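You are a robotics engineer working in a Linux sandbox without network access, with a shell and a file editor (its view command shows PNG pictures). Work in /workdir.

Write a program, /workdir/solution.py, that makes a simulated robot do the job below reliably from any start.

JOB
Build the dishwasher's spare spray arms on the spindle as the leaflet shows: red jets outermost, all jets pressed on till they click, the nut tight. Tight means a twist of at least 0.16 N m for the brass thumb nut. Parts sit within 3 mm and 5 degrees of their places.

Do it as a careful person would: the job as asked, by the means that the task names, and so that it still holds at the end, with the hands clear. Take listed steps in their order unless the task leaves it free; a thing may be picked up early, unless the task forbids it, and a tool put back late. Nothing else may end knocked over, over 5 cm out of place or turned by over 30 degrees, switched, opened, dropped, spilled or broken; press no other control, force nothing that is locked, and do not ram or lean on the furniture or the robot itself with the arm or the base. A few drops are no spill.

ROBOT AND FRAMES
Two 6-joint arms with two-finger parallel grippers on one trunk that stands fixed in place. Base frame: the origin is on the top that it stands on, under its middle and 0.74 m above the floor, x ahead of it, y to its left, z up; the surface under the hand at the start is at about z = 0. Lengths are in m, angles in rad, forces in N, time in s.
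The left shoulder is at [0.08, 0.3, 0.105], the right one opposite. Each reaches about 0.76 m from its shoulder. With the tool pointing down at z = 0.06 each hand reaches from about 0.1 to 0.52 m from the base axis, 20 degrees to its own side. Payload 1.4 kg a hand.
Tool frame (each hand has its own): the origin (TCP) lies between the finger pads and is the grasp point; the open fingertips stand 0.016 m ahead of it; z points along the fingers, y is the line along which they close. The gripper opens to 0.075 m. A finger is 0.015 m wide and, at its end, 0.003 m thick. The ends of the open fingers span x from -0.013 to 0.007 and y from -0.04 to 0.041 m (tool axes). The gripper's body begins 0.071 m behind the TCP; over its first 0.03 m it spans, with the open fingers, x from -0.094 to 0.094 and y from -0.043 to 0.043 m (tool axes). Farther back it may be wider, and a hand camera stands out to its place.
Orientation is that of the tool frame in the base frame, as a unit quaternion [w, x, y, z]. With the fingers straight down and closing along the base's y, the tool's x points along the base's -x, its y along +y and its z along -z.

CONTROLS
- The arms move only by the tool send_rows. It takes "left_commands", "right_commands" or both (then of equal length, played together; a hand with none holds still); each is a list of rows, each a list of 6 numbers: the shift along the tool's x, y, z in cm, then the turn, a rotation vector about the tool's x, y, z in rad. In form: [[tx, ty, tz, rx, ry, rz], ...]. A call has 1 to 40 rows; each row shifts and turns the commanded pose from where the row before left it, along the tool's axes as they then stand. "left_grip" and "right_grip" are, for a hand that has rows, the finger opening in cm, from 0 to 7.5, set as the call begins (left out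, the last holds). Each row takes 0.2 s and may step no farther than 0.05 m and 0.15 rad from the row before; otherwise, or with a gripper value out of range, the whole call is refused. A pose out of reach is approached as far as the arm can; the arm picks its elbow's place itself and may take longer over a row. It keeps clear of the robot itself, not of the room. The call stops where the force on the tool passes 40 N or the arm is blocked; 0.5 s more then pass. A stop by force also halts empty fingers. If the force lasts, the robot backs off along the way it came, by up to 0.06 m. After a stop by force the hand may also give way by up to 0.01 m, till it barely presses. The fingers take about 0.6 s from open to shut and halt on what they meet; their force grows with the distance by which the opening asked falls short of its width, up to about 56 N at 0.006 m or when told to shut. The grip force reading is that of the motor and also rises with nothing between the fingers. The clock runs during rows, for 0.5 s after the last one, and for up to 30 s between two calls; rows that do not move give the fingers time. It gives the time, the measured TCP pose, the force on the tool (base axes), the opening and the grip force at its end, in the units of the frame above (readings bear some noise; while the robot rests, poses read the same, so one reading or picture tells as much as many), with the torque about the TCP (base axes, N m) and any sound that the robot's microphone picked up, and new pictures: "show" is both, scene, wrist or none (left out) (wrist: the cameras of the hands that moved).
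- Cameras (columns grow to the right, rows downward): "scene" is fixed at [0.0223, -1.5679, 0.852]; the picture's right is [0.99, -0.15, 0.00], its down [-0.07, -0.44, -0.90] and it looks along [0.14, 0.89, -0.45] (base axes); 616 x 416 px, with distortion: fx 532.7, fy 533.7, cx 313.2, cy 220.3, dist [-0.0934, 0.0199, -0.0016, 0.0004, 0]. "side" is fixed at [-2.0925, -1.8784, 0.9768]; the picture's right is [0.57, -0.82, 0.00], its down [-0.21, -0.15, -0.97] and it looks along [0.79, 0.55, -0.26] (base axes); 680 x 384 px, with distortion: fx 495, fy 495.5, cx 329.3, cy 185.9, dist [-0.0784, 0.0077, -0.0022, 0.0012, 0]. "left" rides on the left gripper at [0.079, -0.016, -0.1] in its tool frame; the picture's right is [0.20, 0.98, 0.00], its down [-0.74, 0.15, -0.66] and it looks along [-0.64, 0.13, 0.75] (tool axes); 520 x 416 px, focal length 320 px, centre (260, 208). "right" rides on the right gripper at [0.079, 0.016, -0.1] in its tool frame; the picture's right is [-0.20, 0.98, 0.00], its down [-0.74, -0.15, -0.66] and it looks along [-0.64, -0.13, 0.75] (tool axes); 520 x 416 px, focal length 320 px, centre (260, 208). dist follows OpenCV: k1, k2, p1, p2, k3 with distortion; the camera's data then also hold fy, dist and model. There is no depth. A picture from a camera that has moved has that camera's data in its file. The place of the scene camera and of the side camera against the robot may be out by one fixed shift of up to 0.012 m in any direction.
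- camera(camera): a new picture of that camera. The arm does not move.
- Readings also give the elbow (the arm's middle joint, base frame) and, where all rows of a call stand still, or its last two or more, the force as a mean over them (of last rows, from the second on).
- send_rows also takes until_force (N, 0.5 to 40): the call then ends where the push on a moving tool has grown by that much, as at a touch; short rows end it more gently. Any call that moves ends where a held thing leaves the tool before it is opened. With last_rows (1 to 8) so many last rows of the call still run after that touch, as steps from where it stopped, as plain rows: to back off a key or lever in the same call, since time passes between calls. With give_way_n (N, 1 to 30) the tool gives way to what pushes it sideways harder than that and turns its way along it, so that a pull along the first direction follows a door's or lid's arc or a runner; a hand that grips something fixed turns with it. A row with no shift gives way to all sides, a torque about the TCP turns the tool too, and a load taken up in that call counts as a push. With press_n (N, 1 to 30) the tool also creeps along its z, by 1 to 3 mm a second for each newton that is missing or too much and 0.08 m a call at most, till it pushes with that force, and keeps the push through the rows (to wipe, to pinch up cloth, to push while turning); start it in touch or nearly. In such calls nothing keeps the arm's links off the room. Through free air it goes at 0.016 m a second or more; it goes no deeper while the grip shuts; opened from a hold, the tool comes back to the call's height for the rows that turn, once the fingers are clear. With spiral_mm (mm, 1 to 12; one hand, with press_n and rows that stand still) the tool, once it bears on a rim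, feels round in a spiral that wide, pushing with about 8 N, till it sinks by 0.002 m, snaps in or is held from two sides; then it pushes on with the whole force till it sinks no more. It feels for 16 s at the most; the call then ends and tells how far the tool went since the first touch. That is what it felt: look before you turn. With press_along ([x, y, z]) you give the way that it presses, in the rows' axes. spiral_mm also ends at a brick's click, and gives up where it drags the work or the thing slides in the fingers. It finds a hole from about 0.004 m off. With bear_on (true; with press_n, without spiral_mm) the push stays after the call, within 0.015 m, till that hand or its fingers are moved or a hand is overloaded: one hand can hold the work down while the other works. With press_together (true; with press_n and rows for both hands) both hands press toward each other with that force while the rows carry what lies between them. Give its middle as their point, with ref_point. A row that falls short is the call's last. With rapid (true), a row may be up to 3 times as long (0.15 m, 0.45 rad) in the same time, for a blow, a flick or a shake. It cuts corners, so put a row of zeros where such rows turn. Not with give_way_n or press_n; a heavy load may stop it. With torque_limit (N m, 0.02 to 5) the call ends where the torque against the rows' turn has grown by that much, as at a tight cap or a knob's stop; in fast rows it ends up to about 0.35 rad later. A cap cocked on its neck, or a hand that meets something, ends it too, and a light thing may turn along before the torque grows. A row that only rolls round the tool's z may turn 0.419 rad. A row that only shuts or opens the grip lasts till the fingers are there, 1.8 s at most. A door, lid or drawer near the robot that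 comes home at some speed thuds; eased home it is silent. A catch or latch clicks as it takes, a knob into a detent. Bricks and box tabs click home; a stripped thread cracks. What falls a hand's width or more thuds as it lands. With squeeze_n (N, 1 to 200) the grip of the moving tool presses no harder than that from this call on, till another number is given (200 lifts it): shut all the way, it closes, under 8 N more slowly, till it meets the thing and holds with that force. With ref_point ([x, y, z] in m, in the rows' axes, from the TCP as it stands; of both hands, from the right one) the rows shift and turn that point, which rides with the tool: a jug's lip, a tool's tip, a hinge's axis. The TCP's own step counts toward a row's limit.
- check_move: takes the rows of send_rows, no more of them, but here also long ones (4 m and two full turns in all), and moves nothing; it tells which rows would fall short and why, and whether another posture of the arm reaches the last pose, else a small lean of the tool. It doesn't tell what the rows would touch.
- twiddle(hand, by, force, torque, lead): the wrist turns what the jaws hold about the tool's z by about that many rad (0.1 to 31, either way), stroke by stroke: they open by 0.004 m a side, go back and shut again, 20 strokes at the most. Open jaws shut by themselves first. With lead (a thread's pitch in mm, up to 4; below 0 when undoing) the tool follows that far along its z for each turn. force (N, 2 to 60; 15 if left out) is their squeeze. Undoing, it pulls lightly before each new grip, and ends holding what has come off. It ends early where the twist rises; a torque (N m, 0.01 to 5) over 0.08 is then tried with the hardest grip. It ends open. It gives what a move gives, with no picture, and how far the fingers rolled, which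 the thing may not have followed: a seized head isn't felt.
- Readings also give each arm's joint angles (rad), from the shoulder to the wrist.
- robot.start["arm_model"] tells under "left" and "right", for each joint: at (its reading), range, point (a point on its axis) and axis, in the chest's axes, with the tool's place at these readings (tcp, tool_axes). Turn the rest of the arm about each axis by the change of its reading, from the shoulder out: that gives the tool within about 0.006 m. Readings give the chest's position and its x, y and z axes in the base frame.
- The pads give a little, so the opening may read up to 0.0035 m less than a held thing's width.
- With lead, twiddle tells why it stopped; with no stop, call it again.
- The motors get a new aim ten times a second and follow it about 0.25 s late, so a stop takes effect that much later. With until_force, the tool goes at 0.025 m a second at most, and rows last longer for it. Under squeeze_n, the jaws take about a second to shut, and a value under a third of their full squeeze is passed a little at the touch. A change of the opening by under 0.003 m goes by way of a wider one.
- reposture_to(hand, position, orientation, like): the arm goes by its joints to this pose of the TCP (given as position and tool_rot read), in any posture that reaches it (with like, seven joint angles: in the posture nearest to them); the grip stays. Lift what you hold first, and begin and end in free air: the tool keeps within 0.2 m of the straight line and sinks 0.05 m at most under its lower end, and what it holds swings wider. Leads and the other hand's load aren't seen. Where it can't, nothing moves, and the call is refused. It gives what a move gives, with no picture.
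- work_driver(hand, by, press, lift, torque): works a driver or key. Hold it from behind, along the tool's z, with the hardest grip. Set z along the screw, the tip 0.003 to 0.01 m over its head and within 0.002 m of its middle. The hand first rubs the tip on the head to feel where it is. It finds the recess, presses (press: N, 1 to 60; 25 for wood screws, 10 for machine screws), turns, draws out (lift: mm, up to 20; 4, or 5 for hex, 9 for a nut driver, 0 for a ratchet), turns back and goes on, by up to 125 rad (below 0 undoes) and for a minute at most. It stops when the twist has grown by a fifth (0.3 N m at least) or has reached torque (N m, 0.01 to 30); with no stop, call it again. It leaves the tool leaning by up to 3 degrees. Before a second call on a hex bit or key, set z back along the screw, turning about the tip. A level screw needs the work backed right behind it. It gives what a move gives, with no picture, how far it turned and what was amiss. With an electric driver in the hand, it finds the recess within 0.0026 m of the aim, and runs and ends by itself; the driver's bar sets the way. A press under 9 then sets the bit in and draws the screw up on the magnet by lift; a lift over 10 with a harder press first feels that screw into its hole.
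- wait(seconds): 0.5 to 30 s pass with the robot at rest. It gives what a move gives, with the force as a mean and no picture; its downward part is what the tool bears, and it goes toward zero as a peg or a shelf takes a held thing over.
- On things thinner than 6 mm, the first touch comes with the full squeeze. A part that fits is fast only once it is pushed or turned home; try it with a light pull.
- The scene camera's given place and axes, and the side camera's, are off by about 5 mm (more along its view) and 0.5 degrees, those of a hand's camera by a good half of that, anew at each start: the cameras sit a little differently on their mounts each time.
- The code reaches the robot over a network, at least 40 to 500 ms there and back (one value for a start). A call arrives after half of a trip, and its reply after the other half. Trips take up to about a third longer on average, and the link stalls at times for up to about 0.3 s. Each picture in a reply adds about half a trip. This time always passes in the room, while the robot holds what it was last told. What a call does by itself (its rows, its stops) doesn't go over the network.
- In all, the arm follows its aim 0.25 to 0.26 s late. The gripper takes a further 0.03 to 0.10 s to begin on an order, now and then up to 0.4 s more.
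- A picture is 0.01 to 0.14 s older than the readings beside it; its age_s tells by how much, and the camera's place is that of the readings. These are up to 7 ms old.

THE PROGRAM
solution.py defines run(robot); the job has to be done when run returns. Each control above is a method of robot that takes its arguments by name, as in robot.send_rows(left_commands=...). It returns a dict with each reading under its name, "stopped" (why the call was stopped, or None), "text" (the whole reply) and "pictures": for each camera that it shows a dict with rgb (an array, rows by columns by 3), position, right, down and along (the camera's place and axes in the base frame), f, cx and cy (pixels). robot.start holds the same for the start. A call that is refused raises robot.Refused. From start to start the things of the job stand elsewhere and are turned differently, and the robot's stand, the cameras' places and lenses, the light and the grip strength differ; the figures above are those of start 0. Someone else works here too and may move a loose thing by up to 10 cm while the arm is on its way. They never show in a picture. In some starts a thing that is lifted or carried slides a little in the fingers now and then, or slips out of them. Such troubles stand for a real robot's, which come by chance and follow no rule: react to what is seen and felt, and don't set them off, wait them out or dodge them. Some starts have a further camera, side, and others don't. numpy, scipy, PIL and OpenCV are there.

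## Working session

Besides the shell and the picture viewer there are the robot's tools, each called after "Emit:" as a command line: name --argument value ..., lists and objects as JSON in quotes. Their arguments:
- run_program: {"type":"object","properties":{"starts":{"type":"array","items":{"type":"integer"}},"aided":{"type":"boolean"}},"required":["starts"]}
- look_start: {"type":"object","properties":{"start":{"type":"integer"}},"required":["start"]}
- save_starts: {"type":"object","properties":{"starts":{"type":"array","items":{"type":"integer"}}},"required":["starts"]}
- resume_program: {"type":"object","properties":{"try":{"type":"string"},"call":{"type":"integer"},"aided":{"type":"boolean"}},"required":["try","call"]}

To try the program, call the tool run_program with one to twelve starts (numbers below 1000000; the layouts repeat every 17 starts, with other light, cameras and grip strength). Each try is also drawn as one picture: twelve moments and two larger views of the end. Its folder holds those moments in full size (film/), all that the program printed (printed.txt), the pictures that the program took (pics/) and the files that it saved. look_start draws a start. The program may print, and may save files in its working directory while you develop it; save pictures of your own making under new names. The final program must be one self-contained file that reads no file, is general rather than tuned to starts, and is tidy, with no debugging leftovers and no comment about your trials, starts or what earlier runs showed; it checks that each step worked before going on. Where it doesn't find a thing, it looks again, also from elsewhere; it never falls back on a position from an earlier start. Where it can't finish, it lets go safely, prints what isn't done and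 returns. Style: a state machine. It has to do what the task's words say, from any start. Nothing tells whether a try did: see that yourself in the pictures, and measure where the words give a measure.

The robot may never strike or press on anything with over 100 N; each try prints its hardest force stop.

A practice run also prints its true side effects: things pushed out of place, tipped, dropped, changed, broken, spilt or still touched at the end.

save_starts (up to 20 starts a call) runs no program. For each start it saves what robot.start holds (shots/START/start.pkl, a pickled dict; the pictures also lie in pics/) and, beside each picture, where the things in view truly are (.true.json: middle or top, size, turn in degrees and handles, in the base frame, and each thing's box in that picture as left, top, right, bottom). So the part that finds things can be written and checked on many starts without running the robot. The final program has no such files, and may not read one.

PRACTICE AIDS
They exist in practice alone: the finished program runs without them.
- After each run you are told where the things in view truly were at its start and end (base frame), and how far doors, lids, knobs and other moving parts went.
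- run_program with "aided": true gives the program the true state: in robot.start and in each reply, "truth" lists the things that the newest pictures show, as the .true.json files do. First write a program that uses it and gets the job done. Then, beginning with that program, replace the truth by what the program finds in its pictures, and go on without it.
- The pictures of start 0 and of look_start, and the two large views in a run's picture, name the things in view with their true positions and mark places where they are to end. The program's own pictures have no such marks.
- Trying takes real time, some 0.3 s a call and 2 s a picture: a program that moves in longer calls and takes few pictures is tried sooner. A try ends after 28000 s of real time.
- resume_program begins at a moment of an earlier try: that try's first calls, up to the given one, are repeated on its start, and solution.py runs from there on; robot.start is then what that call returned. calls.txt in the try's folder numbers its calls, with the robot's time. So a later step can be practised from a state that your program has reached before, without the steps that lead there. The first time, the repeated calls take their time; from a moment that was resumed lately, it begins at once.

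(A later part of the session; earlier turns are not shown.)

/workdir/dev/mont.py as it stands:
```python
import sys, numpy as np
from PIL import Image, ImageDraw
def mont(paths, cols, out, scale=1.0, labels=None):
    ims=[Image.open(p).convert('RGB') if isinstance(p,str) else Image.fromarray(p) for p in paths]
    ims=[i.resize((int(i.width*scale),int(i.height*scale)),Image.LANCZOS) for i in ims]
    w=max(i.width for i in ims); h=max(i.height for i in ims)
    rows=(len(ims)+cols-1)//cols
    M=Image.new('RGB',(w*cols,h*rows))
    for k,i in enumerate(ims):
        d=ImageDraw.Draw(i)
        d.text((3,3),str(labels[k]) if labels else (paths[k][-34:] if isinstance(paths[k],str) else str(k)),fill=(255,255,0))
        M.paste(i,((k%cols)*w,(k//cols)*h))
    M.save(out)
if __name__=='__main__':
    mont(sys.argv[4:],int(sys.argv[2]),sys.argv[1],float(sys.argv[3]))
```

View /workdir/pics/m1.png

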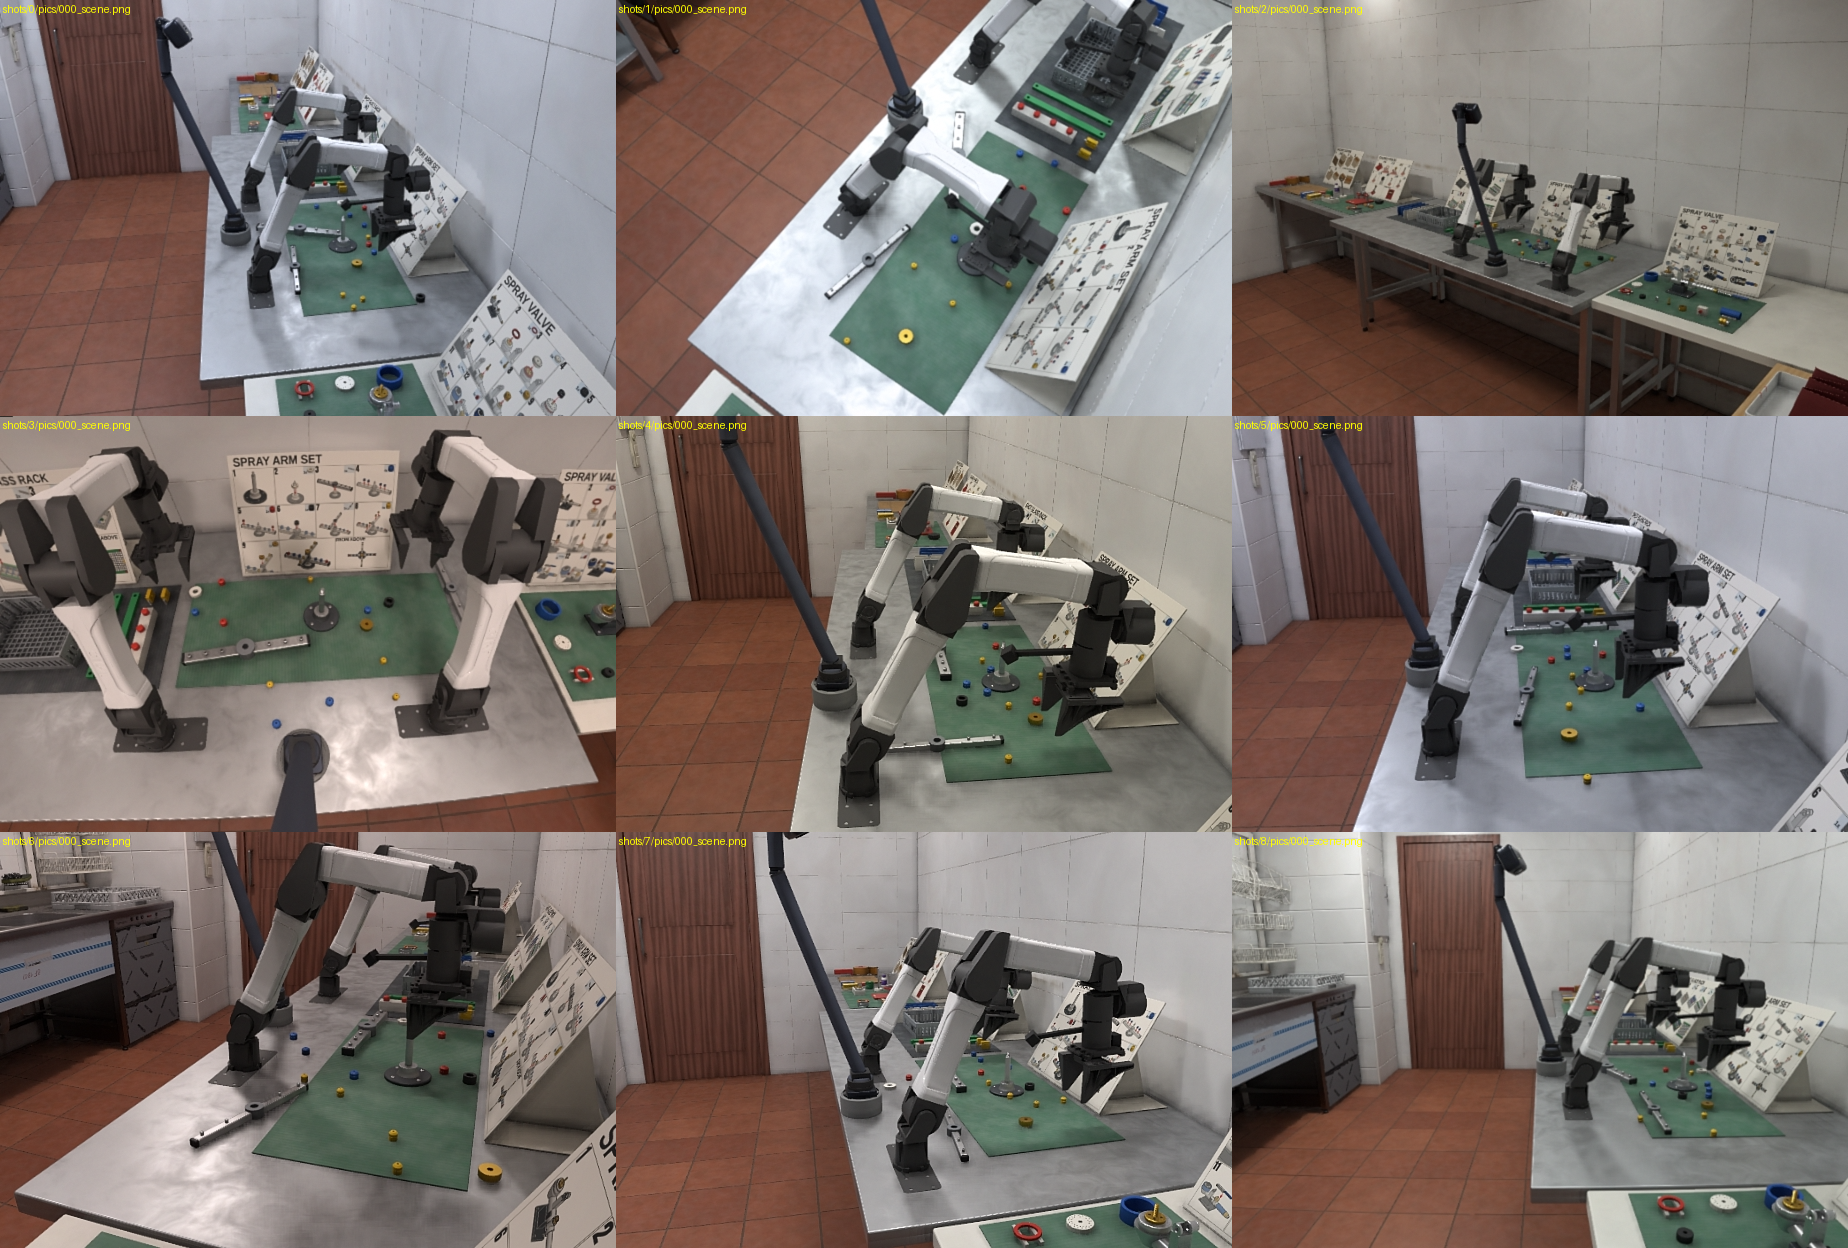

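View /workdir/pics/m2.png

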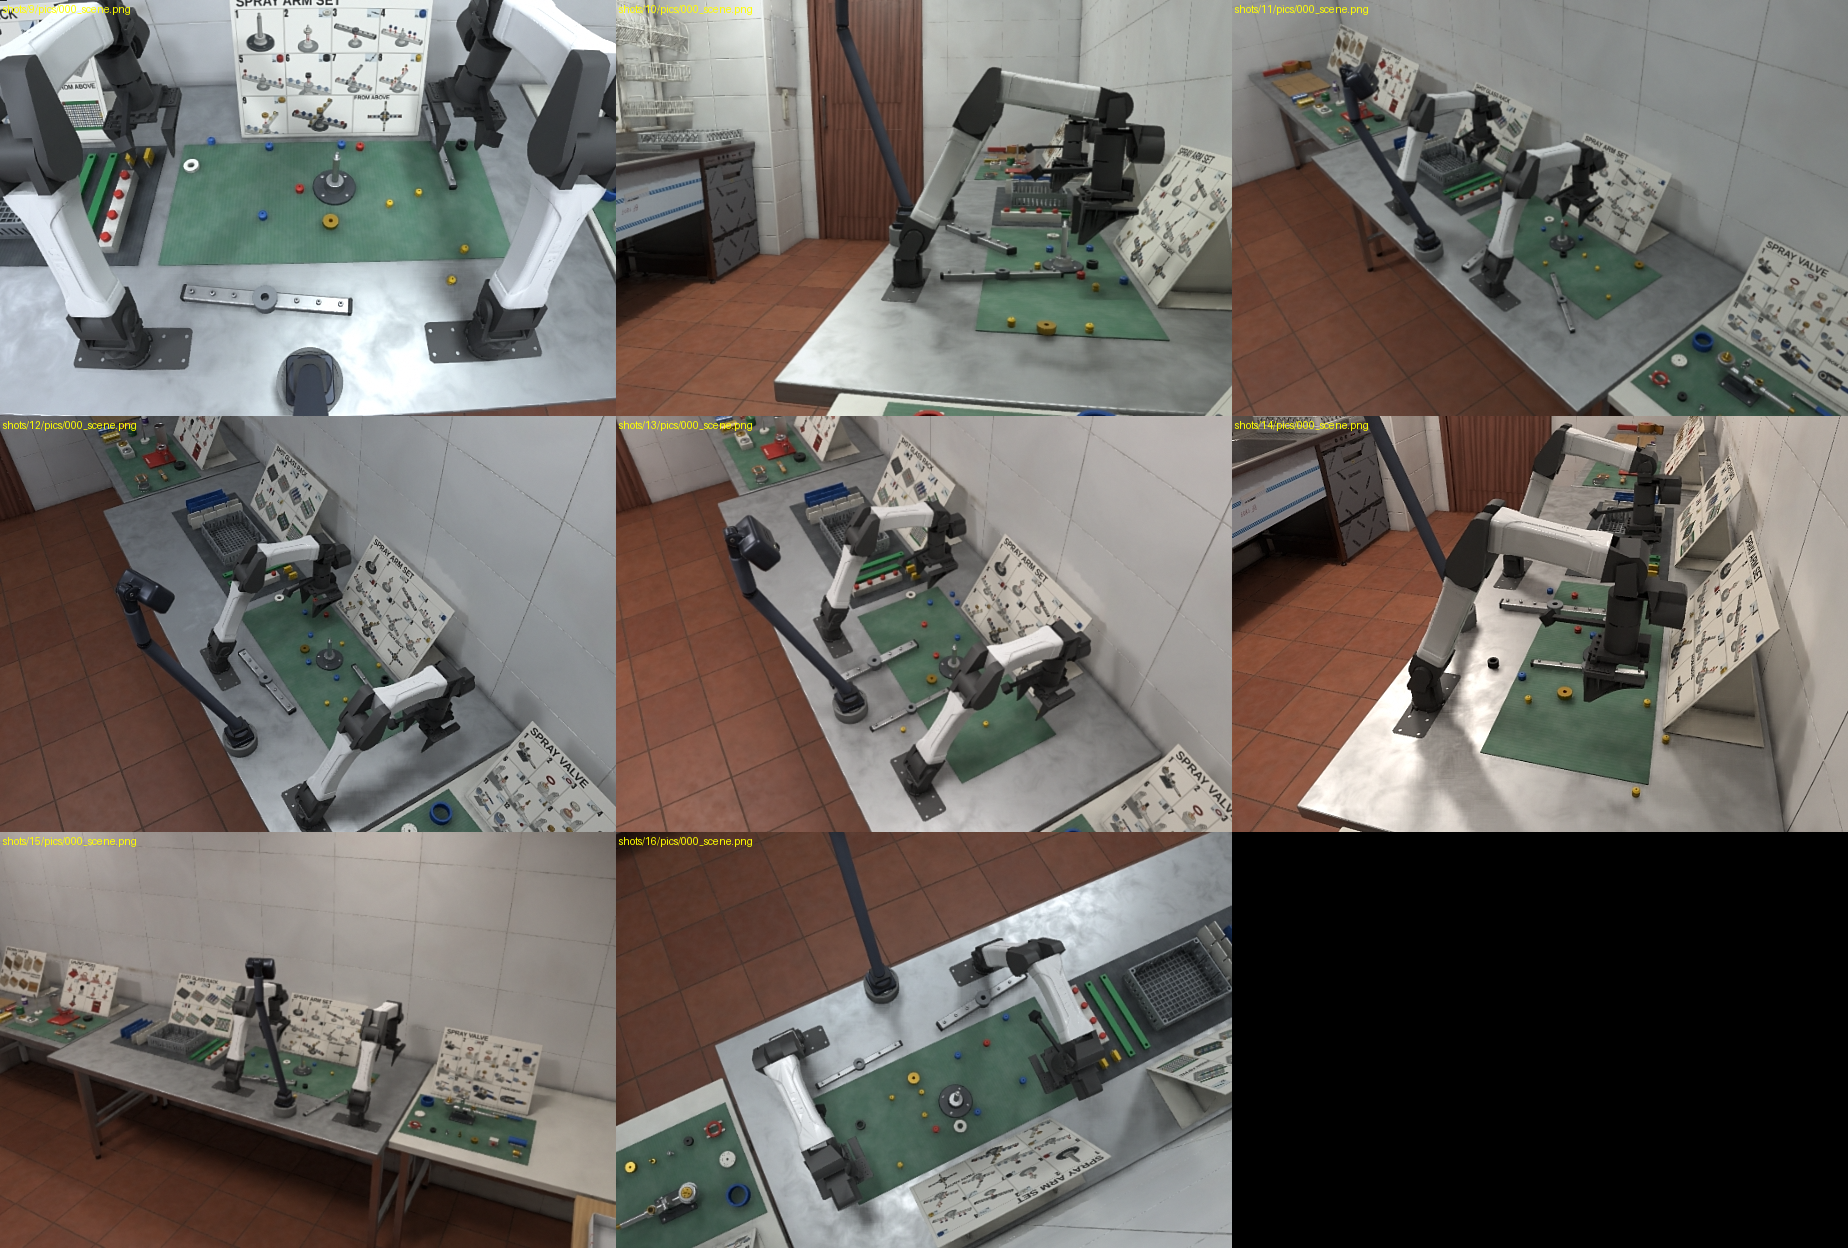

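```bash
cd /workdir; cat > dev/lib0.py <<'E'
import numpy as np, pickle, time
from scipy.spatial.transform import Rotation as Rot
def q2R(q): return Rot.from_quat([q[1],q[2],q[3],q[0]]).as_matrix()
def R2q(R):
    q=Rot.from_matrix(R).as_quat(); return [float(q[3]),float(q[0]),float(q[1]),float(q[2])]
DOWN=np.diag([-1.,1.,-1.])
def Rz(a): return Rot.from_rotvec([0,0,a]).as_matrix()
def Ry(a): return Rot.from_rotvec([0,a,0]).as_matrix()
def Rx(a): return Rot.from_rotvec([a,0,0]).as_matrix()
def rv(R): return Rot.from_matrix(R).as_rotvec()
LOG=[]
class Hand:
    def __init__(s,robot,side):
        s.r=robot; s.side=side; s.upd(robot.start); s.cp=s.p.copy(); s.cR=s.R.copy()
    def upd(s,d):
        s.d=d; s.p=np.array(d[s.side+'_position']); s.R=q2R(d[s.side+'_tool_rot']); s.q=np.array(d[s.side+'_joint angles'])
        s.F=np.array(d[s.side+'_contact_force']); s.w=d[s.side+'_width']
    def rows(s,p,R,step=0.04,astep=0.12):
        n=int(max(1,np.ceil(np.linalg.norm(p-s.cp)/step),np.ceil(np.linalg.norm(rv(s.cR.T@R))/astep)))
        w=rv(s.cR.T@R)/n; dp=(p-s.cp)/n; out=[]; Rc=s.cR.copy()
        for i in range(n):
            out.append([float(x) for x in list(100*Rc.T@dp)+list(w)]); Rc=Rc@Rot.from_rotvec(w).as_matrix()
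        return out
    def go(s,p,R=None,grip=None,step=0.04,hold=0,tag='',**kw):
        p=np.array(p,float); R=s.cR if R is None else R
        rows=s.rows(p,R,step)+[[0]*6]*hold
        a={s.side+'_commands':rows}
        if grip is not None: a[s.side+'_grip']=grip
        d=s.r.send_rows(**a,**kw); s.upd(d); s.cp=p; s.cR=R
        print(f"{tag} {s.side} t={d['clock']} cmd {np.round(p,4)} err mm {np.round(1000*(s.p-p),1)} rot deg {np.round(np.degrees(rv(s.R@R.T)),2)} F {s.F} T {d[s.side+'_wrist_torque']} w {s.w} stop {d['stopped']} q {s.q}")
        LOG.append((tag,s.side,p,R,d))
        return d
def dump(name='log.pkl'): pickle.dump(LOG,open(name,'wb'))
E
cat dev/lib0.py > solution.py; cat >> solution.py <<'E'
def run(robot):
    L=Hand(robot,'left'); Rr=Hand(robot,'right')
    d=L.go(L.cp,tag='zero'); d=L.go(L.cp,tag='zero');print(d['text']); print(list(d.keys()))
    L.go([0.35,0.294,0.2],DOWN)
    L.go([0.35,0.294,0.2],DOWN)
    R=Rz(-0.2)@Ry(-0.15)@DOWN
    for y in (0.13,0.03,-0.07):
        for x,z in ((0.50,0.27),(0.46,0.17)):
            L.go([x,y,z],Rz(-0.25)@Ry(-0.0)@DOWN,show='wrist')
    L.go([0.35,0.0,0.25],Rz(-0.25)@Ry(-0.0)@DOWN,show='wrist')
    d=L.go([0.40,0.0,0.2],Rz(-0.25)@Ry(-0.0)@DOWN,show='both')
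    print(d['text'])
    print(robot.check_move(left_commands=[[0,0,-30,0,0,0],[-30,0,0,0,0,0]])['text'])
    dump()
E
```

```text
(no output)
```

Emit:
run_program --starts '[9]' --aided true

```text
start 9: the program ran to its end; ended at 16 s after 13 calls; force stops 0; side effects: none; picture: runs/003_start9/film.png
truly, at the start (base frame, m): slide ring middle [0.454, 0.255, 0.008], turned 77.0 degrees; wide wash arm middle [0.14, 0.075, 0.013], turned -96.0 degrees; spacer bush middle [0.503, -0.366, 0.011], turned 35.0 degrees; thin rinse arm middle [0.508, -0.31, 0.013], turned -177.0 degrees; brass thumb nut middle [0.297, -0.047, 0.011], turned -104.0 degrees; wash jet middle [0.317, 0.088, 0.011], turned -45.0 degrees; wash jet middle [0.505, 0.083, 0.011], turned 117.0 degrees; wash jet middle [0.527, 0.22, 0.01], turned 12.0 degrees; wash jet middle [0.507, -0.084, 0.011], turned -112.0 degrees; drive jet middle [0.382, 0.014, 0.011], turned 24.0 degrees; drive jet middle [0.5, -0.126, 0.011], turned 40.0 degrees; rinse jet middle [0.367, -0.237, 0.011], turned 134.0 degrees; rinse jet middle [0.34, -0.171, 0.011], turned -174.0 degrees; rinse jet middle [0.231, -0.303, 0.011], turned 158.0 degrees; rinse jet middle [0.169, -0.264, 0.008], turned -123.0 degrees; push pin middle [0.409, 0.385, 0.024], turned -90.0 degrees
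truly, at the end (base frame, m): slide ring middle [0.454, 0.255, 0.008], turned 77.0 degrees; wide wash arm middle [0.14, 0.075, 0.013], turned -96.0 degrees; spacer bush middle [0.503, -0.366, 0.011], turned 35.0 degrees; thin rinse arm middle [0.508, -0.31, 0.013], turned -177.0 degrees; brass thumb nut middle [0.297, -0.047, 0.011], turned -104.0 degrees; wash jet middle [0.317, 0.088, 0.011], turned -45.0 degrees; wash jet middle [0.505, 0.083, 0.011], turned 117.0 degrees; wash jet middle [0.527, 0.22, 0.01], turned 12.0 degrees; wash jet middle [0.507, -0.084, 0.011], turned -112.0 degrees; drive jet middle [0.382, 0.014, 0.011], turned 24.0 degrees; drive jet middle [0.5, -0.126, 0.011], turned 40.0 degrees; rinse jet middle [0.367, -0.237, 0.011], turned 134.0 degrees; rinse jet middle [0.34, -0.171, 0.011], turned -174.0 degrees; rinse jet middle [0.231, -0.303, 0.011], turned 158.0 degrees; rinse jet middle [0.169, -0.264, 0.008], turned -123.0 degrees; push pin middle [0.309, 0.385, 0.024], turned -90.0 degrees
2.2  0.4 -2.7] T [-0.07, -0.09, -0.02] w 0.0746 stop None q [0.021 0.346 0.    1.281 1.524 1.56  0.017]
 left t=6.3 cmd [0.46 0.13 0.17] err mm [-134.6  151.3 -106.7] rot deg [ 0.06  3.23 13.86] F [ 4.9 -0.1  0.2] T [-0.07, 0.1, -0.06] w 0.0746 stop None q [0.056 0.223 0.    1.833 1.14  1.56  0.047]
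 left t=7.9 cmd [0.5  0.03 0.27] err mm [-107.9  172.6 -112.8] rot deg [-1.55 -2.24 13.4 ] F [-6.8  1.6 -2.6] T [-0.05, -0.05, -0.05] w 0.0746 stop None q [0.251 0.436 0.    1.155 1.504 1.56  0.236]
 left t=9.3 cmd [0.46 0.03 0.17] err mm [-117.9  166.6 -119.2] rot deg [ 0.84  3.02 13.75] F [ 5.5 -1.1  0. ] T [-0.03, 0.06, -0.04] w 0.0746 stop None q [0.304 0.353 0.    1.717 1.124 1.562 0.293]
 left t=11.0 cmd [ 0.5  -0.07  0.27] err mm [ -97.9  194.3 -132.8] rot deg [-1.75 -1.98 13.52] F [-7.8  3.1 -3.4] T [-0.08, -0.09, -0.04] w 0.0746 stop None q [0.426 0.592 0.    1.002 1.504 1.562 0.412]
 left t=12.4 cmd [ 0.46 -0.07  0.17] err mm [-106.5  190.1 -142.9] rot deg [ 1.16  2.75 13.52] F [ 6.4 -2.2 -1.3] T [0.0, 0.1, -0.07] w 0.0746 stop None q [0.487 0.524 0.    1.562 1.105 1.56  0.473]
 left t=14.0 cmd [0.35 0.   0.25] err mm [-104.4  152.3 -137.5] rot deg [-2.04 -1.48 13.41] F [ 3.4 -1.4  1.8] T [-0.07, -0.06, -0.07] w 0.0746 stop None q [ 0.567 -0.031  0.     1.902  1.229  1.56   0.552]
 left t=15.3 cmd [0.4 0.  0.2] err mm [-115.6  166.1 -133.1] rot deg [-0.6  -0.16 14.9 ] F [-0.8 -1.6  1.6] T [0.01, 0.09, 0.05] w 0.0746 stop None q [0.456 0.124 0.    1.925 1.084 1.562 0.468]
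clock: 15.3
left_position: [0.2844, 0.1661, 0.0669]
left_tool_rot: [0.002, -0.005, 1.0, -0.005]
left_contact_force: [-0.8, -1.6, 1.6]
left_wrist_torque: [0.01, 0.09, 0.05]
left_width: 0.0746
left_gripper_force: 0.0
left_joint angles: [0.456, 0.124, 0.0, 1.925, 1.084, 1.562, 0.468]
left_elbow: [0.1056, 0.2774, 0.3658]
right_position: [0.3983, -0.295, 0.123]
right_tool_rot: [-0.008, 0.003, 1.0, 0.005]
right_contact_force: [-0.3, 0.1, 0.4]
right_wrist_torque: [0.04, 0.0, -0.03]
right_width: 0.075
right_gripper_force: 0.0
right_joint angles: [0.009, 0.449, 0.0, 1.283, 1.424, 1.562, 0.014]
right_elbow: [0.1933, -0.3001, 0.3434]
left joints allow a turn about the tool's z of: [2.618, -1.571]
chest position: [-0.0001, -0.0, 0.1048]
chest axes: [[1.0, 0.0, 0.0], [0.0, 1.0, 0.0], [0.0, 0.0, 1.0]]
head pan, tilt: [-0.023, 1.014]
left hand would fall short: row 1, 2 (row 1: joint 4 at its end (1 is at the shoulder); short by 0.181 m and 0.0 rad; no clear posture reaches the last pose from here)
```

```bash
cd /workdir; ls runs/003_start9 runs/003_start9/*/; cat runs/003_start9/printed.txt | head -30; cat runs/003_start9/calls.txt | cut -c1-300
```

```text
runs/003_start9:
calls.txt
film
film.png
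log.pkl
pics
printed.txt
solution.py

runs/003_start9/film/:
00_0s.png
01_0s.png
02_6s.png
03_6s.png
04_6s.png
05_13s.png
06_13s.png
07_15s.png
08_15s.png
09_15s.png
10_16s.png
11_16s.png

runs/003_start9/pics/:
000_left.json
000_left.png
000_right.json
000_right.png
000_scene.json
000_scene.png
000_side.json
000_side.png
005_left.json
005_left.png
006_left.json
006_left.png
008_left.json
008_left.png
009_left.json
009_left.png
010_left.json
010_left.png
011_left.json
011_left.png
013_left.json
013_left.png
014_left.json
014_left.png
014_scene.json
014_scene.png
zero left t=0.9 cmd [0.398  0.2948 0.117 ] err mm [ 0.1 -0.3  0. ] rot deg [0. 0. 0.] F [-1.3  0.4 -0.7] T [0.01, -0.01, 0.01] w 0.0746 stop None q [0.01  0.44  0.    1.321 1.389 1.56  0.012]
zero left t=1.8 cmd [0.398  0.2948 0.117 ] err mm [ 0.1 -0.3  0. ] rot deg [0. 0. 0.] F [ 0.6 -0.6  0.4] T [0.04, 0.01, -0.01] w 0.0746 stop None q [0.01  0.44  0.    1.321 1.389 1.56  0.012]
clock: 1.8
left_position: [0.3981, 0.2945, 0.117]
left_tool_rot: [-0.004, -0.002, 1.0, -0.005]
left_contact_force: [0.6, -0.6, 0.4]
left_mean force: [-0.12, 0.0, 0.19]
left_wrist_torque: [0.04, 0.01, -0.01]
left_width: 0.0746
left_gripper_force: 0.1
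left_joint angles: [0.01, 0.44, 0.0, 1.321, 1.389, 1.56, 0.012]
left_elbow: [0.1904, 0.3016, 0.344]
right_position: [0.3983, -0.2949, 0.123]
right_tool_rot: [-0.008, 0.003, 1.0, 0.005]
right_contact_force: [-0.1, 0.3, 0.4]
right_mean force: [0.07, 0.17, -0.26]
right_wrist_torque: [0.0, -0.02, -0.02]
right_width: 0.075
right_gripper_force: 0.1
right_joint angles: [0.009, 0.449, 0.0, 1.283, 1.424, 1.562, 0.014]
right_elbow: [0.1933, -0.3001, 0.3434]
left joints allow a turn about the tool's z of: [2.094, -2.094]
chest position: [-0.0001, -0.0, 0.1048]
chest axes: [[1.0, 0.0, 0.0], [0.0, 1.0, 0.0], [0.0, 0.0, 1.0]]
head pan, tilt: [-0.023, 1.014]
['stopped', 'text', 'clock', 'left_position', 'left_tool_rot', 'left_contact_force', 'left_mean force', 'left_wrist_torque', 'left_width', 'left_gripper_force', 'left_joint angles', 'left_elbow', 'right_position', 'right_tool_rot', 'right_contact_force', 'right_mean force', 'right_wrist_torque', 'right_width', 'right_gripper_force', 'right_joint angles', 'right_elbow', "left joints allow a turn about the tool's z of", 'chest position', 'chest axes', 'head pan, tilt', 'truth', 'pictures']
 left t=3.0 cmd [0.35  0.294 0.2  ] err mm [ 23.4  -0.3 -40.6] rot deg [-0.57  0.    0.  ] F [-0.2  1.  -1.6] T [-0.08, -0.08, -0.04] w 0.0746 stop None q [0.012 0.346 0.    1.281 1.515 1.56  0.014]
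 left t=3.9 cmd [0.35  0.294 0.2  ] err mm [ 21.3  -0.3 -40.2] rot deg [-0.57  0.46  0.  ] F [ 0.1  0.2 -0.9] T [-0.07, -0.07, -0.04] w 0.0746 stop None q [0.014 0.346 0.    1.281 1.522 1.56  0.014]
 left t=4.8 cmd [0.5  0.13 0.27] err mm [-128.9  161.3 -110. ] rot deg [-0.4   0.51 14.09] F [-2.2  0.4 -2.7] T [-0.07, -0.09, -0.02] w 0.0746 stop None q [0.021 0.346 0.    1.281 1.524 1.56  0.017]
 left t=6.3 cmd [0.46 0.13 0.17] err mm [-134.6  151.3 -106.7] rot deg [ 0.06  3.23 13.86] F [ 4.9 -0.1  0.2] T [-0.07, 0.1, -0.06] w 0.0746 stop None q [0.056 0.223 0.    1.833 1.14  1.56  0.047]
1 0.9 s send_rows
2 1.8 s send_rows
3 3.0 s send_rows
4 3.9 s send_rows
5 4.8 s send_rows
6 6.3 s send_rows
7 7.9 s send_rows
8 9.3 s send_rows
9 11.0 s send_rows
10 12.4 s send_rows
11 14.0 s send_rows
12 15.3 s send_rows
13 15.7 s check_move
```

```bash
cd /workdir; python3 - <<'E'
import pickle
L=pickle.load(open('runs/003_start9/log.pkl','rb'))
for l in L[2:6]:
    print([x for x in l[4]['text'].split('\n') if not x.startswith('right') and not x.startswith('chest')], l[4]['stopped'], [k for k in l[4] if not k.startswith(('left_','right_'))])
print(L[-1][4]['truth'])
E
cat runs/003_start9/pics/014_left.json; python3 dev/mont.py pics/m1.png 3 1 runs/003_start9/pics/0{05,08,10,11,13,14}_left.png
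```

```text
['clock: 3.0', 'left_position: [0.3734, 0.2937, 0.1594]', 'left_tool_rot: [0.0, 0.0, 1.0, -0.005]', 'left_contact_force: [-0.2, 1.0, -1.6]', 'left_wrist_torque: [-0.08, -0.08, -0.04]', 'left_width: 0.0746', 'left_gripper_force: 0.1', 'left_joint angles: [0.012, 0.346, 0.0, 1.281, 1.515, 1.56, 0.014]', 'left_elbow: [0.1712, 0.2963, 0.3499]', 'left hand out of reach, approached as far as the arm can: row 2 (row 2: joint 4 at its end (1 is at the shoulder); short by 0.008 m and 0.0 rad)', "left joints allow a turn about the tool's z of: [2.094, -2.094]", 'head pan, tilt: [-0.023, 1.014]'] None ['stopped', 'text', 'clock', 'left hand out of reach, approached as far as the arm can', "left joints allow a turn about the tool's z of", 'chest position', 'chest axes', 'head pan, tilt', 'truth', 'pictures']
['clock: 3.9', 'left_position: [0.3713, 0.2937, 0.1598]', 'left_tool_rot: [-0.004, 0.0, 1.0, -0.005]', 'left_contact_force: [0.1, 0.2, -0.9]', 'left_mean force: [0.64, 0.5, -0.86]', 'left_wrist_torque: [-0.07, -0.07, -0.04]', 'left_width: 0.0746', 'left_gripper_force: 0.1', 'left_joint angles: [0.014, 0.346, 0.0, 1.281, 1.522, 1.56, 0.014]', 'left_elbow: [0.1712, 0.2963, 0.3499]', "left joints allow a turn about the tool's z of: [2.094, -2.094]", 'head pan, tilt: [-0.023, 1.014]'] None ['stopped', 'text', 'clock', "left joints allow a turn about the tool's z of", 'chest position', 'chest axes', 'head pan, tilt', 'truth', 'pictures']
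['clock: 4.8', 'left_position: [0.3711, 0.2913, 0.16]', 'left_tool_rot: [-0.004, 0.002, 1.0, -0.004]', 'left_contact_force: [-2.2, 0.4, -2.7]', 'left_wrist_torque: [-0.07, -0.09, -0.02]', 'left_width: 0.0746', 'left_gripper_force: 0.1', 'left_joint angles: [0.021, 0.346, 0.0, 1.281, 1.524, 1.56, 0.017]', 'left_elbow: [0.1699, 0.2988, 0.3542]', 'left hand out of reach, approached as far as the arm can: row 1 (row 1: joint 4 at its end (1 is at the shoulder); short by 0.034 m and 0.035 rad)', "left joints allow a turn about the tool's z of: [2.094, -2.094]", 'head pan, tilt: [-0.023, 1.014]'] None ['stopped', 'text', 'clock', 'left hand out of reach, approached as far as the arm can', "left joints allow a turn about the tool's z of", 'chest position', 'chest axes', 'head pan, tilt', 'truth', 'pictures']
['clock: 6.3', 'left_position: [0.3254, 0.2813, 0.0633]', 'left_tool_rot: [-0.028, 0.004, 1.0, -0.003]', 'left_contact_force: [4.9, -0.1, 0.2]', 'left_wrist_torque: [-0.07, 0.1, -0.06]', 'left_width: 0.0746', 'left_gripper_force: 0.0', 'left_joint angles: [0.056, 0.223, 0.0, 1.833, 1.14, 1.56, 0.047]', 'left_elbow: [0.1385, 0.2963, 0.3613]', "left joints allow a turn about the tool's z of: [2.269, -2.094]", 'head pan, tilt: [-0.023, 1.014]'] None ['stopped', 'text', 'clock', "left joints allow a turn about the tool's z of", 'chest position', 'chest axes', 'head pan, tilt', 'truth', 'pictures']
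[{'name': 'slide ring', 'centre': [0.454, 0.255, 0.008], 'size': [0.034, 0.034, 0.009], 'yaw': 77.0, 'tilt': 0, 'foot_top_z': [0.003, 0.012]}, {'name': 'wide wash arm', 'centre': [0.14, 0.075, 0.013], 'size': [0.304, 0.044, 0.026], 'yaw': -96.0, 'tilt': 0, 'foot_top_z': [0.0, 0.026]}, {'name': 'spacer bush', 'centre': [0.503, -0.366, 0.011], 'size': [0.026, 0.026, 0.016], 'yaw': 35.0, 'tilt': 0, 'foot_top_z': [0.003, 0.019]}, {'name': 'thin rinse arm', 'centre': [0.508, -0.31, 0.013], 'size': [0.264, 0.032, 0.02], 'yaw': -177.0, 'tilt': 0, 'foot_top_z': [0.003, 0.023]}, {'name': 'brass thumb nut', 'centre': [0.297, -0.047, 0.011], 'size': [0.032, 0.032, 0.015], 'yaw': -104.0, 'tilt': 0, 'foot_top_z': [0.003, 0.018]}, {'name': 'wash jet', 'centre': [0.317, 0.088, 0.011], 'size': [0.018, 0.018, 0.015], 'yaw': -45.0, 'tilt': 0, 'foot_top_z': [0.003, 0.018]}, {'name': 'wash jet', 'centre': [0.505, 0.083, 0.011], 'size': [0.018, 0.018, 0.015], 'yaw': 117.0, 'tilt': 0, 'foot_top_z': [0.003, 0.018]}, {'name': 'wash jet', 'centre': [0.527, 0.22, 0.01], 'size': [0.018, 0.018, 0.015], 'yaw': 12.0, 'tilt': 18, 'foot_top_z': [-0.001, 0.02]}, {'name': 'wash jet', 'centre': [0.507, -0.084, 0.011], 'size': [0.018, 0.018, 0.015], 'yaw': -112.0, 'tilt': 0, 'foot_top_z': [0.003, 0.018]}, {'name': 'drive jet', 'centre': [0.382, 0.014, 0.011], 'size': [0.018, 0.018, 0.015], 'yaw': 24.0, 'tilt': 0, 'foot_top_z': [0.003, 0.018]}, {'name': 'drive jet', 'centre': [0.5, -0.126, 0.011], 'size': [0.018, 0.018, 0.015], 'yaw': 40.0, 'tilt': 0, 'foot_top_z': [0.003, 0.018]}, {'name': 'rinse jet', 'centre': [0.367, -0.237, 0.011], 'size': [0.014, 0.014, 0.015], 'yaw': 134.0, 'tilt': 0, 'foot_top_z': [0.003, 0.018]}, {'name': 'rinse jet', 'centre': [0.34, -0.171, 0.011], 'size': [0.014, 0.014, 0.015],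 'yaw': -174.0, 'tilt': 0, 'foot_top_z': [0.003, 0.018]}, {'name': 'rinse jet', 'centre': [0.231, -0.303, 0.011], 'size': [0.014, 0.014, 0.015], 'yaw': 158.0, 'tilt': 0, 'foot_top_z': [0.003, 0.018]}, {'name': 'rinse jet', 'centre': [0.169, -0.264, 0.008], 'size': [0.014, 0.014, 0.015], 'yaw': -123.0, 'tilt': 0, 'foot_top_z': [0.0, 0.015]}, {'name': 'push pin', 'centre': [0.259, 0.385, 0.024], 'size': [0.018, 0.018, 0.037], 'yaw': -90.0, 'tilt': 0, 'foot_top_z': [0.005, 0.042]}]
{"position": [0.2063, 0.1492, 0.1673], "right": [-0.2125, 0.9771, -0.0127], "down": [0.734, 0.1682, 0.6579], "along": [0.645, 0.1306, -0.753], "f": 319.7, "cx": 260.0, "cy": 208.0, "age_s": 0.048}
```

View /workdir/pics/m1.png

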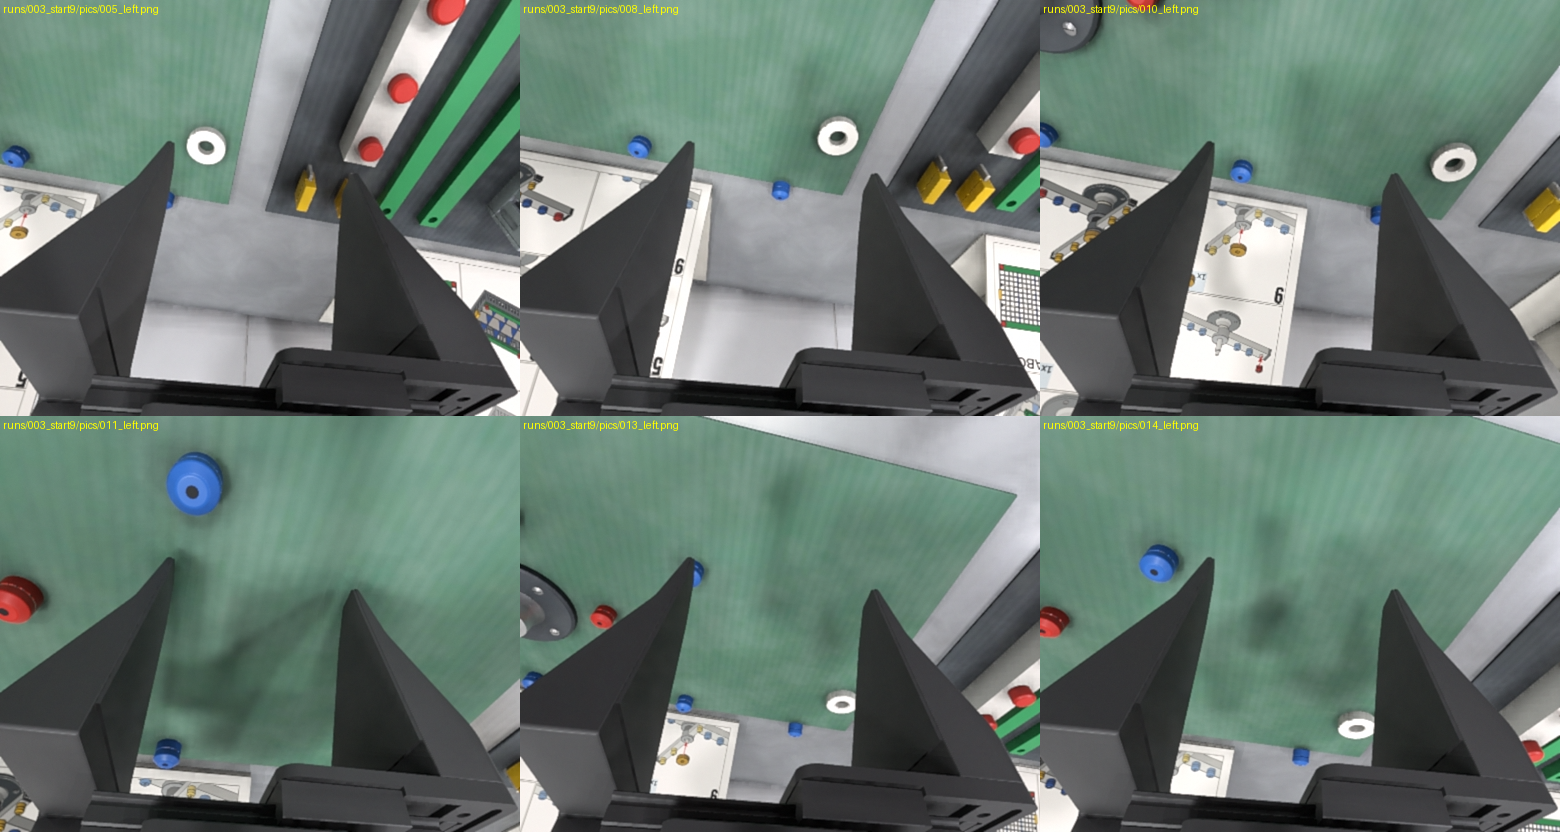

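View /workdir/runs/003_start9/film.png

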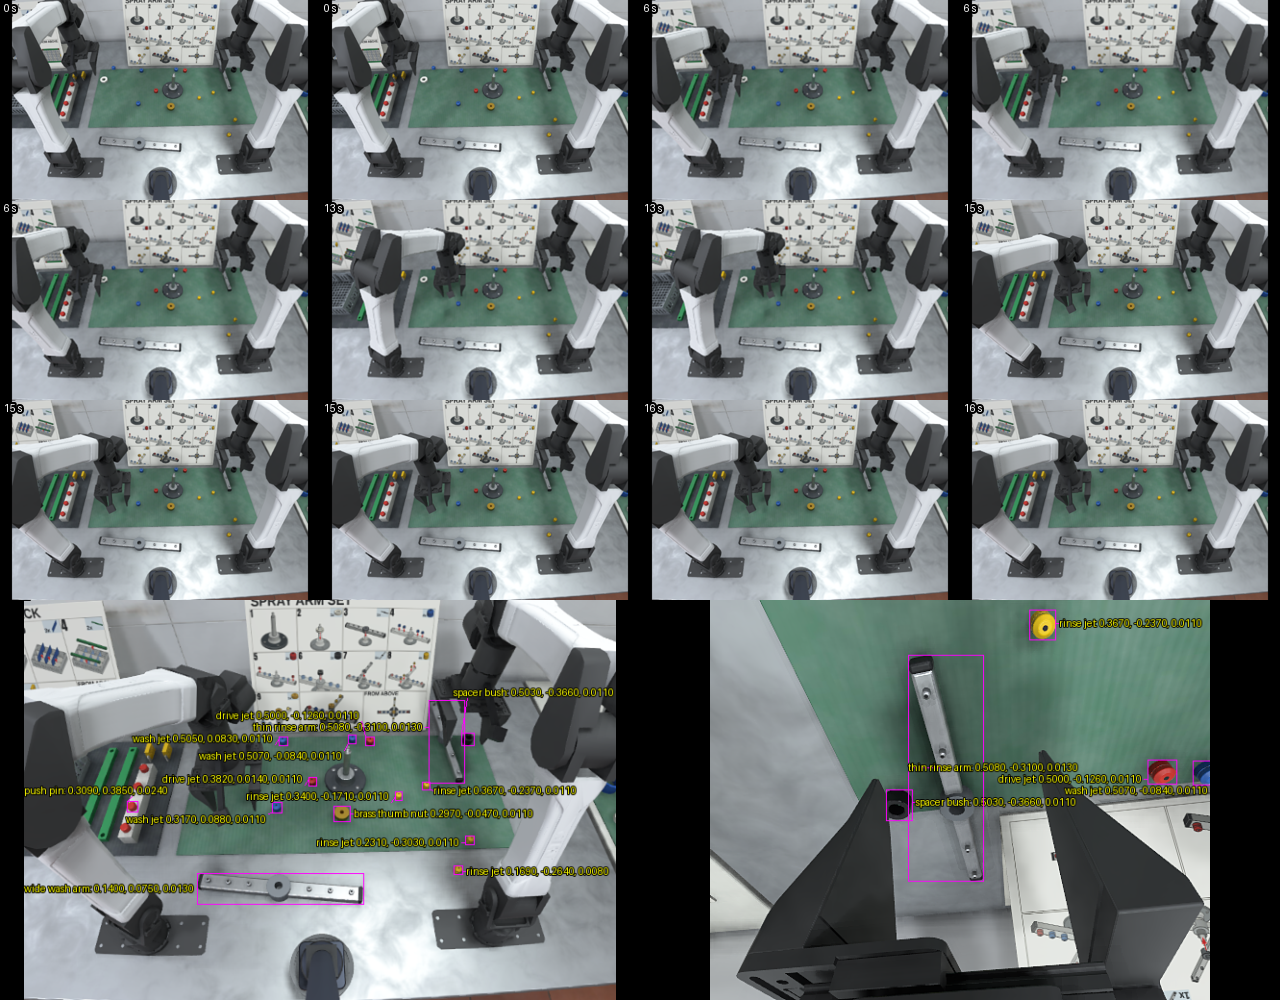

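```bash
cd /workdir; cat >> dev/lib0.py <<'E'
class Kin:
    def __init__(s,model,chest):
        idx=[0,1,3,4,5,6]; s.idx=idx
        s.q0=np.array(model['at'])[idx]; s.lim=np.array(model['range'])[idx]
        s.pt=np.array(model['point'])[idx]+chest; s.ax=np.array(model['axis'],float)[idx]; s.ax/=np.linalg.norm(s.ax,axis=1)[:,None]
        s.p0=np.array(model['tcp'])+chest; U,_,V=np.linalg.svd(np.array(model['tool_axes']).T); s.R0=U@V
    def fk(s,q,jac=False):
        R=np.eye(3); t=np.zeros(3); A=[];P=[]
        Rs=Rot.from_rotvec(s.ax*(q-s.q0)[:,None]).as_matrix()
        for i in range(6):
            A.append(R@s.ax[i]); P.append(R@s.pt[i]+t)
            t=t+R@(s.pt[i]-Rs[i]@s.pt[i]); R=R@Rs[i]
        p=R@s.p0+t; Rt=R@s.R0
        if not jac: return p,Rt
        A=np.array(A);P=np.array(P)
        return p,Rt,np.vstack([np.cross(A,p-P).T,A.T]),P
    def ik(s,p,R,q=None):
        q=s.q0.copy() if q is None else q.copy()
        for it in range(60):
            pp,RR,J,_=s.fk(q,True); e=np.r_[p-pp,0.3*rv(R@RR.T)]; J=J*np.array([1,1,1,.3,.3,.3])[:,None]
            if np.linalg.norm(e)<1e-5: break
            dq=J.T@np.linalg.solve(J@J.T+1e-5*np.eye(6),e); dq*=min(1,0.4/np.abs(dq).max()); q+=dq
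        m=np.minimum(q-s.lim[:,0],s.lim[:,1]-q).min()
        return q,(m if np.linalg.norm(e)<1e-3 else -1)
def kin(start,side): return Kin(start['arm_model'][side],np.array(start['chest position']))
E
python3 - <<'E'
import sys; sys.path.insert(0,'dev')
from lib0 import *
np.set_printoptions(precision=3,suppress=True,linewidth=200)
d=pickle.load(open('shots/9/start.pkl','rb')); K=kin(d,'left')
for l in pickle.load(open('runs/003_start9/log.pkl','rb'))[2:]:
    r=l[4]; p,R=K.fk(np.array(r['left_joint angles'])[K.idx]); print((p-r['left_position'])*1000, np.degrees(rv(R@q2R(r['left_tool_rot']).T)))
for tilt in (0,0.15,0.3,0.6,-0.2):
  print('tilt',tilt)
  for z in (0.01,0.05,0.1,0.13,0.15,0.17,0.2,0.25,0.3):
    print(z,' '.join('#' if K.ik(np.array([0.06+r,0.3,z]),Ry(-tilt)@DOWN)[1]>0.02 else '.' for r in np.arange(0.04,0.72,0.02)))
print('   ',np.arange(0.04,0.72,0.02))
E
```

```text
[-0.157  0.117 -0.347] [-0.049  0.033  0.116]
[ 0.249 -0.486 -0.432] [-0.044 -0.024  0.004]
[-0.086 -0.389 -0.539] [-0.154  0.094  0.004]
[-0.048 -0.06   0.27 ] [-0.119 -0.061 -0.036]
[ 0.04  -0.287  0.056] [ 0.012 -0.033  0.044]
[ 0.183 -0.067 -0.509] [-0.061 -0.072 -0.042]
[-0.573 -0.317 -0.662] [ 0.011  0.103 -0.011]
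[ 0.04  -0.343 -0.041] [-0.046 -0.065  0.017]
[ 0.099 -0.122 -0.344] [0.041 0.03  0.045]
[ 0.018  0.011 -0.034] [-0.101  0.016  0.113]
tilt 0
0.01 # # # # # # # # # # # # # # # # # # # # # # . . . . . . . . . . . .
0.05 # # # # # # # # # # # # # # # # # # # # # . . . . . . . . . . . . .
0.1 # # # # # # # # # # # # # # # # # # # . . . . . . . . . . . . . . .
0.13 . . # # # # # # # # # # # # # # # . . . . . . . . . . . . . . . . .
0.15 . . . . # # # # # # # # # # # . . . . . . . . . . . . . . . . . . .
0.17 . . . . . . . # # # # # . . . . . . . . . . . . . . . . . . . . . .
0.2 . . . . . . . . . . . . . . . . . . . . . . . . . . . . . . . . . .
0.25 . . . . . . . . . . . . . . . . . . . . . . . . . . . . . . . . . .
0.3 . . . . . . . . . . . . . . . . . . . . . . . . . . . . . . . . . .
tilt 0.15
0.01 # # # # # # # # # # # # # # # # # # # # # # # # . . . . . . . . . .
0.05 # # # # # # # # # # # # # # # # # # # # # # # . . . . . . . . . . .
0.1 # # # # # # # # # # # # # # # # # # # # # # . . . . . . . . . . . .
0.13 . . # # # # # # # # # # # # # # # # # # . . . . . . . . . . . . . .
0.15 . . . # # # # # # # # # # # # # # # # . . . . . . . . . . . . . . .
0.17 . . . . # # # # # # # # # # # # # # . . . . . . . . . . . . . . . .
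0.2 . . . . . . . . # # # # # # . . . . . . . . . . . . . . . . . . . .
0.25 . . . . . . . . . . . . . . . . . . . . . . . . . . . . . . . . . .
0.3 . . . . . . . . . . . . . . . . . . . . . . . . . . . . . . . . . .
tilt 0.3
0.01 # # # # # # # # # # # # # # # # # # # # # # # # # # . . . . . . . .
0.05 # # # # # # # # # # # # # # # # # # # # # # # # # . . . . . . . . .
0.1 # # # # # # # # # # # # # # # # # # # # # # # # . . . . . . . . . .
0.13 . # # # # # # # # # # # # # # # # # # # # # # . . . . . . . . . . .
0.15 . . # # # # # # # # # # # # # # # # # # # # . . . . . . . . . . . .
0.17 . . . # # # # # # # # # # # # # # # # # # . . . . . . . . . . . . .
0.2 . . . . . # # # # # # # # # # # # # # . . . . . . . . . . . . . . .
0.25 . . . . . . . . . . . . . . . . . . . . . . . . . . . . . . . . . .
0.3 . . . . . . . . . . . . . . . . . . . . . . . . . . . . . . . . . .
tilt 0.6
0.01 . . . # # # # # # # # # # # # # # # # # # # # # # # # # # # . . . .
0.05 . # # # # # # # # # # # # # # # # # # # # # # # # # # # # . . . . .
0.1 # # # # # # # # # # # # # # # # # # # # # # # # # # # # . . . . . .
0.13 . # # # # # # # # # # # # # # # # # # # # # # # # # # . . . . . . .
0.15 . # # # # # # # # # # # # # # # # # # # # # # # # # # . . . . . . .
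0.17 . # # # # # # # # # # # # # # # # # # # # # # # # # . . . . . . . .
0.2 . . # # # # # # # # # # # # # # # # # # # # # # # . . . . . . . . .
0.25 . . . . # # # # # # # # # # # # # # # # # # # . . . . . . . . . . .
0.3 . . . . . . . . # # # # # # # # # # # . . . . . . . . . . . . . . .
tilt -0.2
0.01 # # # # # # # # # # # # # # # # # # # . . . . . . . . . . . . . . .
0.05 # # # # # # # # # # # # # # # # # . . . . . . . . . . . . . . . . .
0.1 . # # # # # # # # # # # # # . . . . . . . . . . . . . . . . . . . .
0.13 . . . . # # # # # # # . . . . . . . . . . . . . . . . . . . . . . .
0.15 . . . . . . . . . . . . . . . . . . . . . . . . . . . . . . . . . .
0.17 . . . . . . . . . . . . . . . . . . . . . . . . . . . . . . . . . .
0.2 . . . . . . . . . . . . . . . . . . . . . . . . . . . . . . . . . .
0.25 . . . . . . . . . . . . . . . . . . . . . . . . . . . . . . . . . .
0.3 . . . . . . . . . . . . . . . . . . . . . . . . . . . . . . . . . .
    [0.04 0.06 0.08 0.1  0.12 0.14 0.16 0.18 0.2  0.22 0.24 0.26 0.28 0.3  0.32 0.34 0.36 0.38 0.4  0.42 0.44 0.46 0.48 0.5  0.52 0.54 0.56 0.58 0.6  0.62 0.64 0.66 0.68 0.7 ]
```

```bash
cd /workdir; cat >> dev/lib0.py <<'E'
def repo(s,p,R,tag=''):
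    p=np.array(p,float)
    try: d=s.r.reposture_to(hand=s.side,position=[float(x) for x in p],orientation=R2q(R))
    except s.r.Refused as e:
        print('refused',p,e); return None
    s.upd(d); s.cp=p; s.cR=R
    print(f"{tag} repo {s.side} t={d['clock']} cmd {np.round(p,4)} err mm {np.round(1000*(s.p-p),1)} rot deg {np.round(np.degrees(rv(s.R@R.T)),2)} F {s.F} stop {d['stopped']} q {s.q}")
    LOG.append((tag,s.side,p,R,d)); return d
Hand.repo=repo
def cam(s,tag=''):
    d=s.r.camera(camera=s.side); LOG.append((tag,s.side,s.cp,s.cR,d)); return d
Hand.cam=cam
E
cat dev/lib0.py > solution.py; cat >> solution.py <<'E'
def run(robot):
    L=Hand(robot,'left'); Rr=Hand(robot,'right')
    KL=kin(robot.start,'left');KR=kin(robot.start,'right')
    def view(H,K,p,yaw,tilt,roll=0):
        R=Rz(yaw)@Ry(-tilt)@DOWN@Rz(roll)
        q,m=K.ik(np.array(p),R)
        print('margin',m,q)
        if m>0.02:
            if H.repo(p,R): d=H.cam()
    for y in (0.14,0.04,-0.05):
        for x,z in ((0.50,0.27),(0.48,0.20),(0.46,0.15)):
            view(L,KL,[x,y,z],-0.35,0.85)
    view(L,KL,[0.3,0.3,0.15],0,0.2)
    for y in (-0.06,-0.15):
        for x,z in ((0.50,0.27),(0.48,0.20),(0.46,0.15)):
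            view(Rr,KR,[x,y,z],0.35,0.85)
    view(Rr,KR,[0.37,-0.07,0.14],0.6,0.2)
    view(Rr,KR,[0.33,-0.09,0.13],0.6,0.7)
    view(Rr,KR,[0.32,-0.10,0.08],0.6,0.9)
    print(LOG[-1][4]['text'])
    dump()
E
```

```text
(no output)
```

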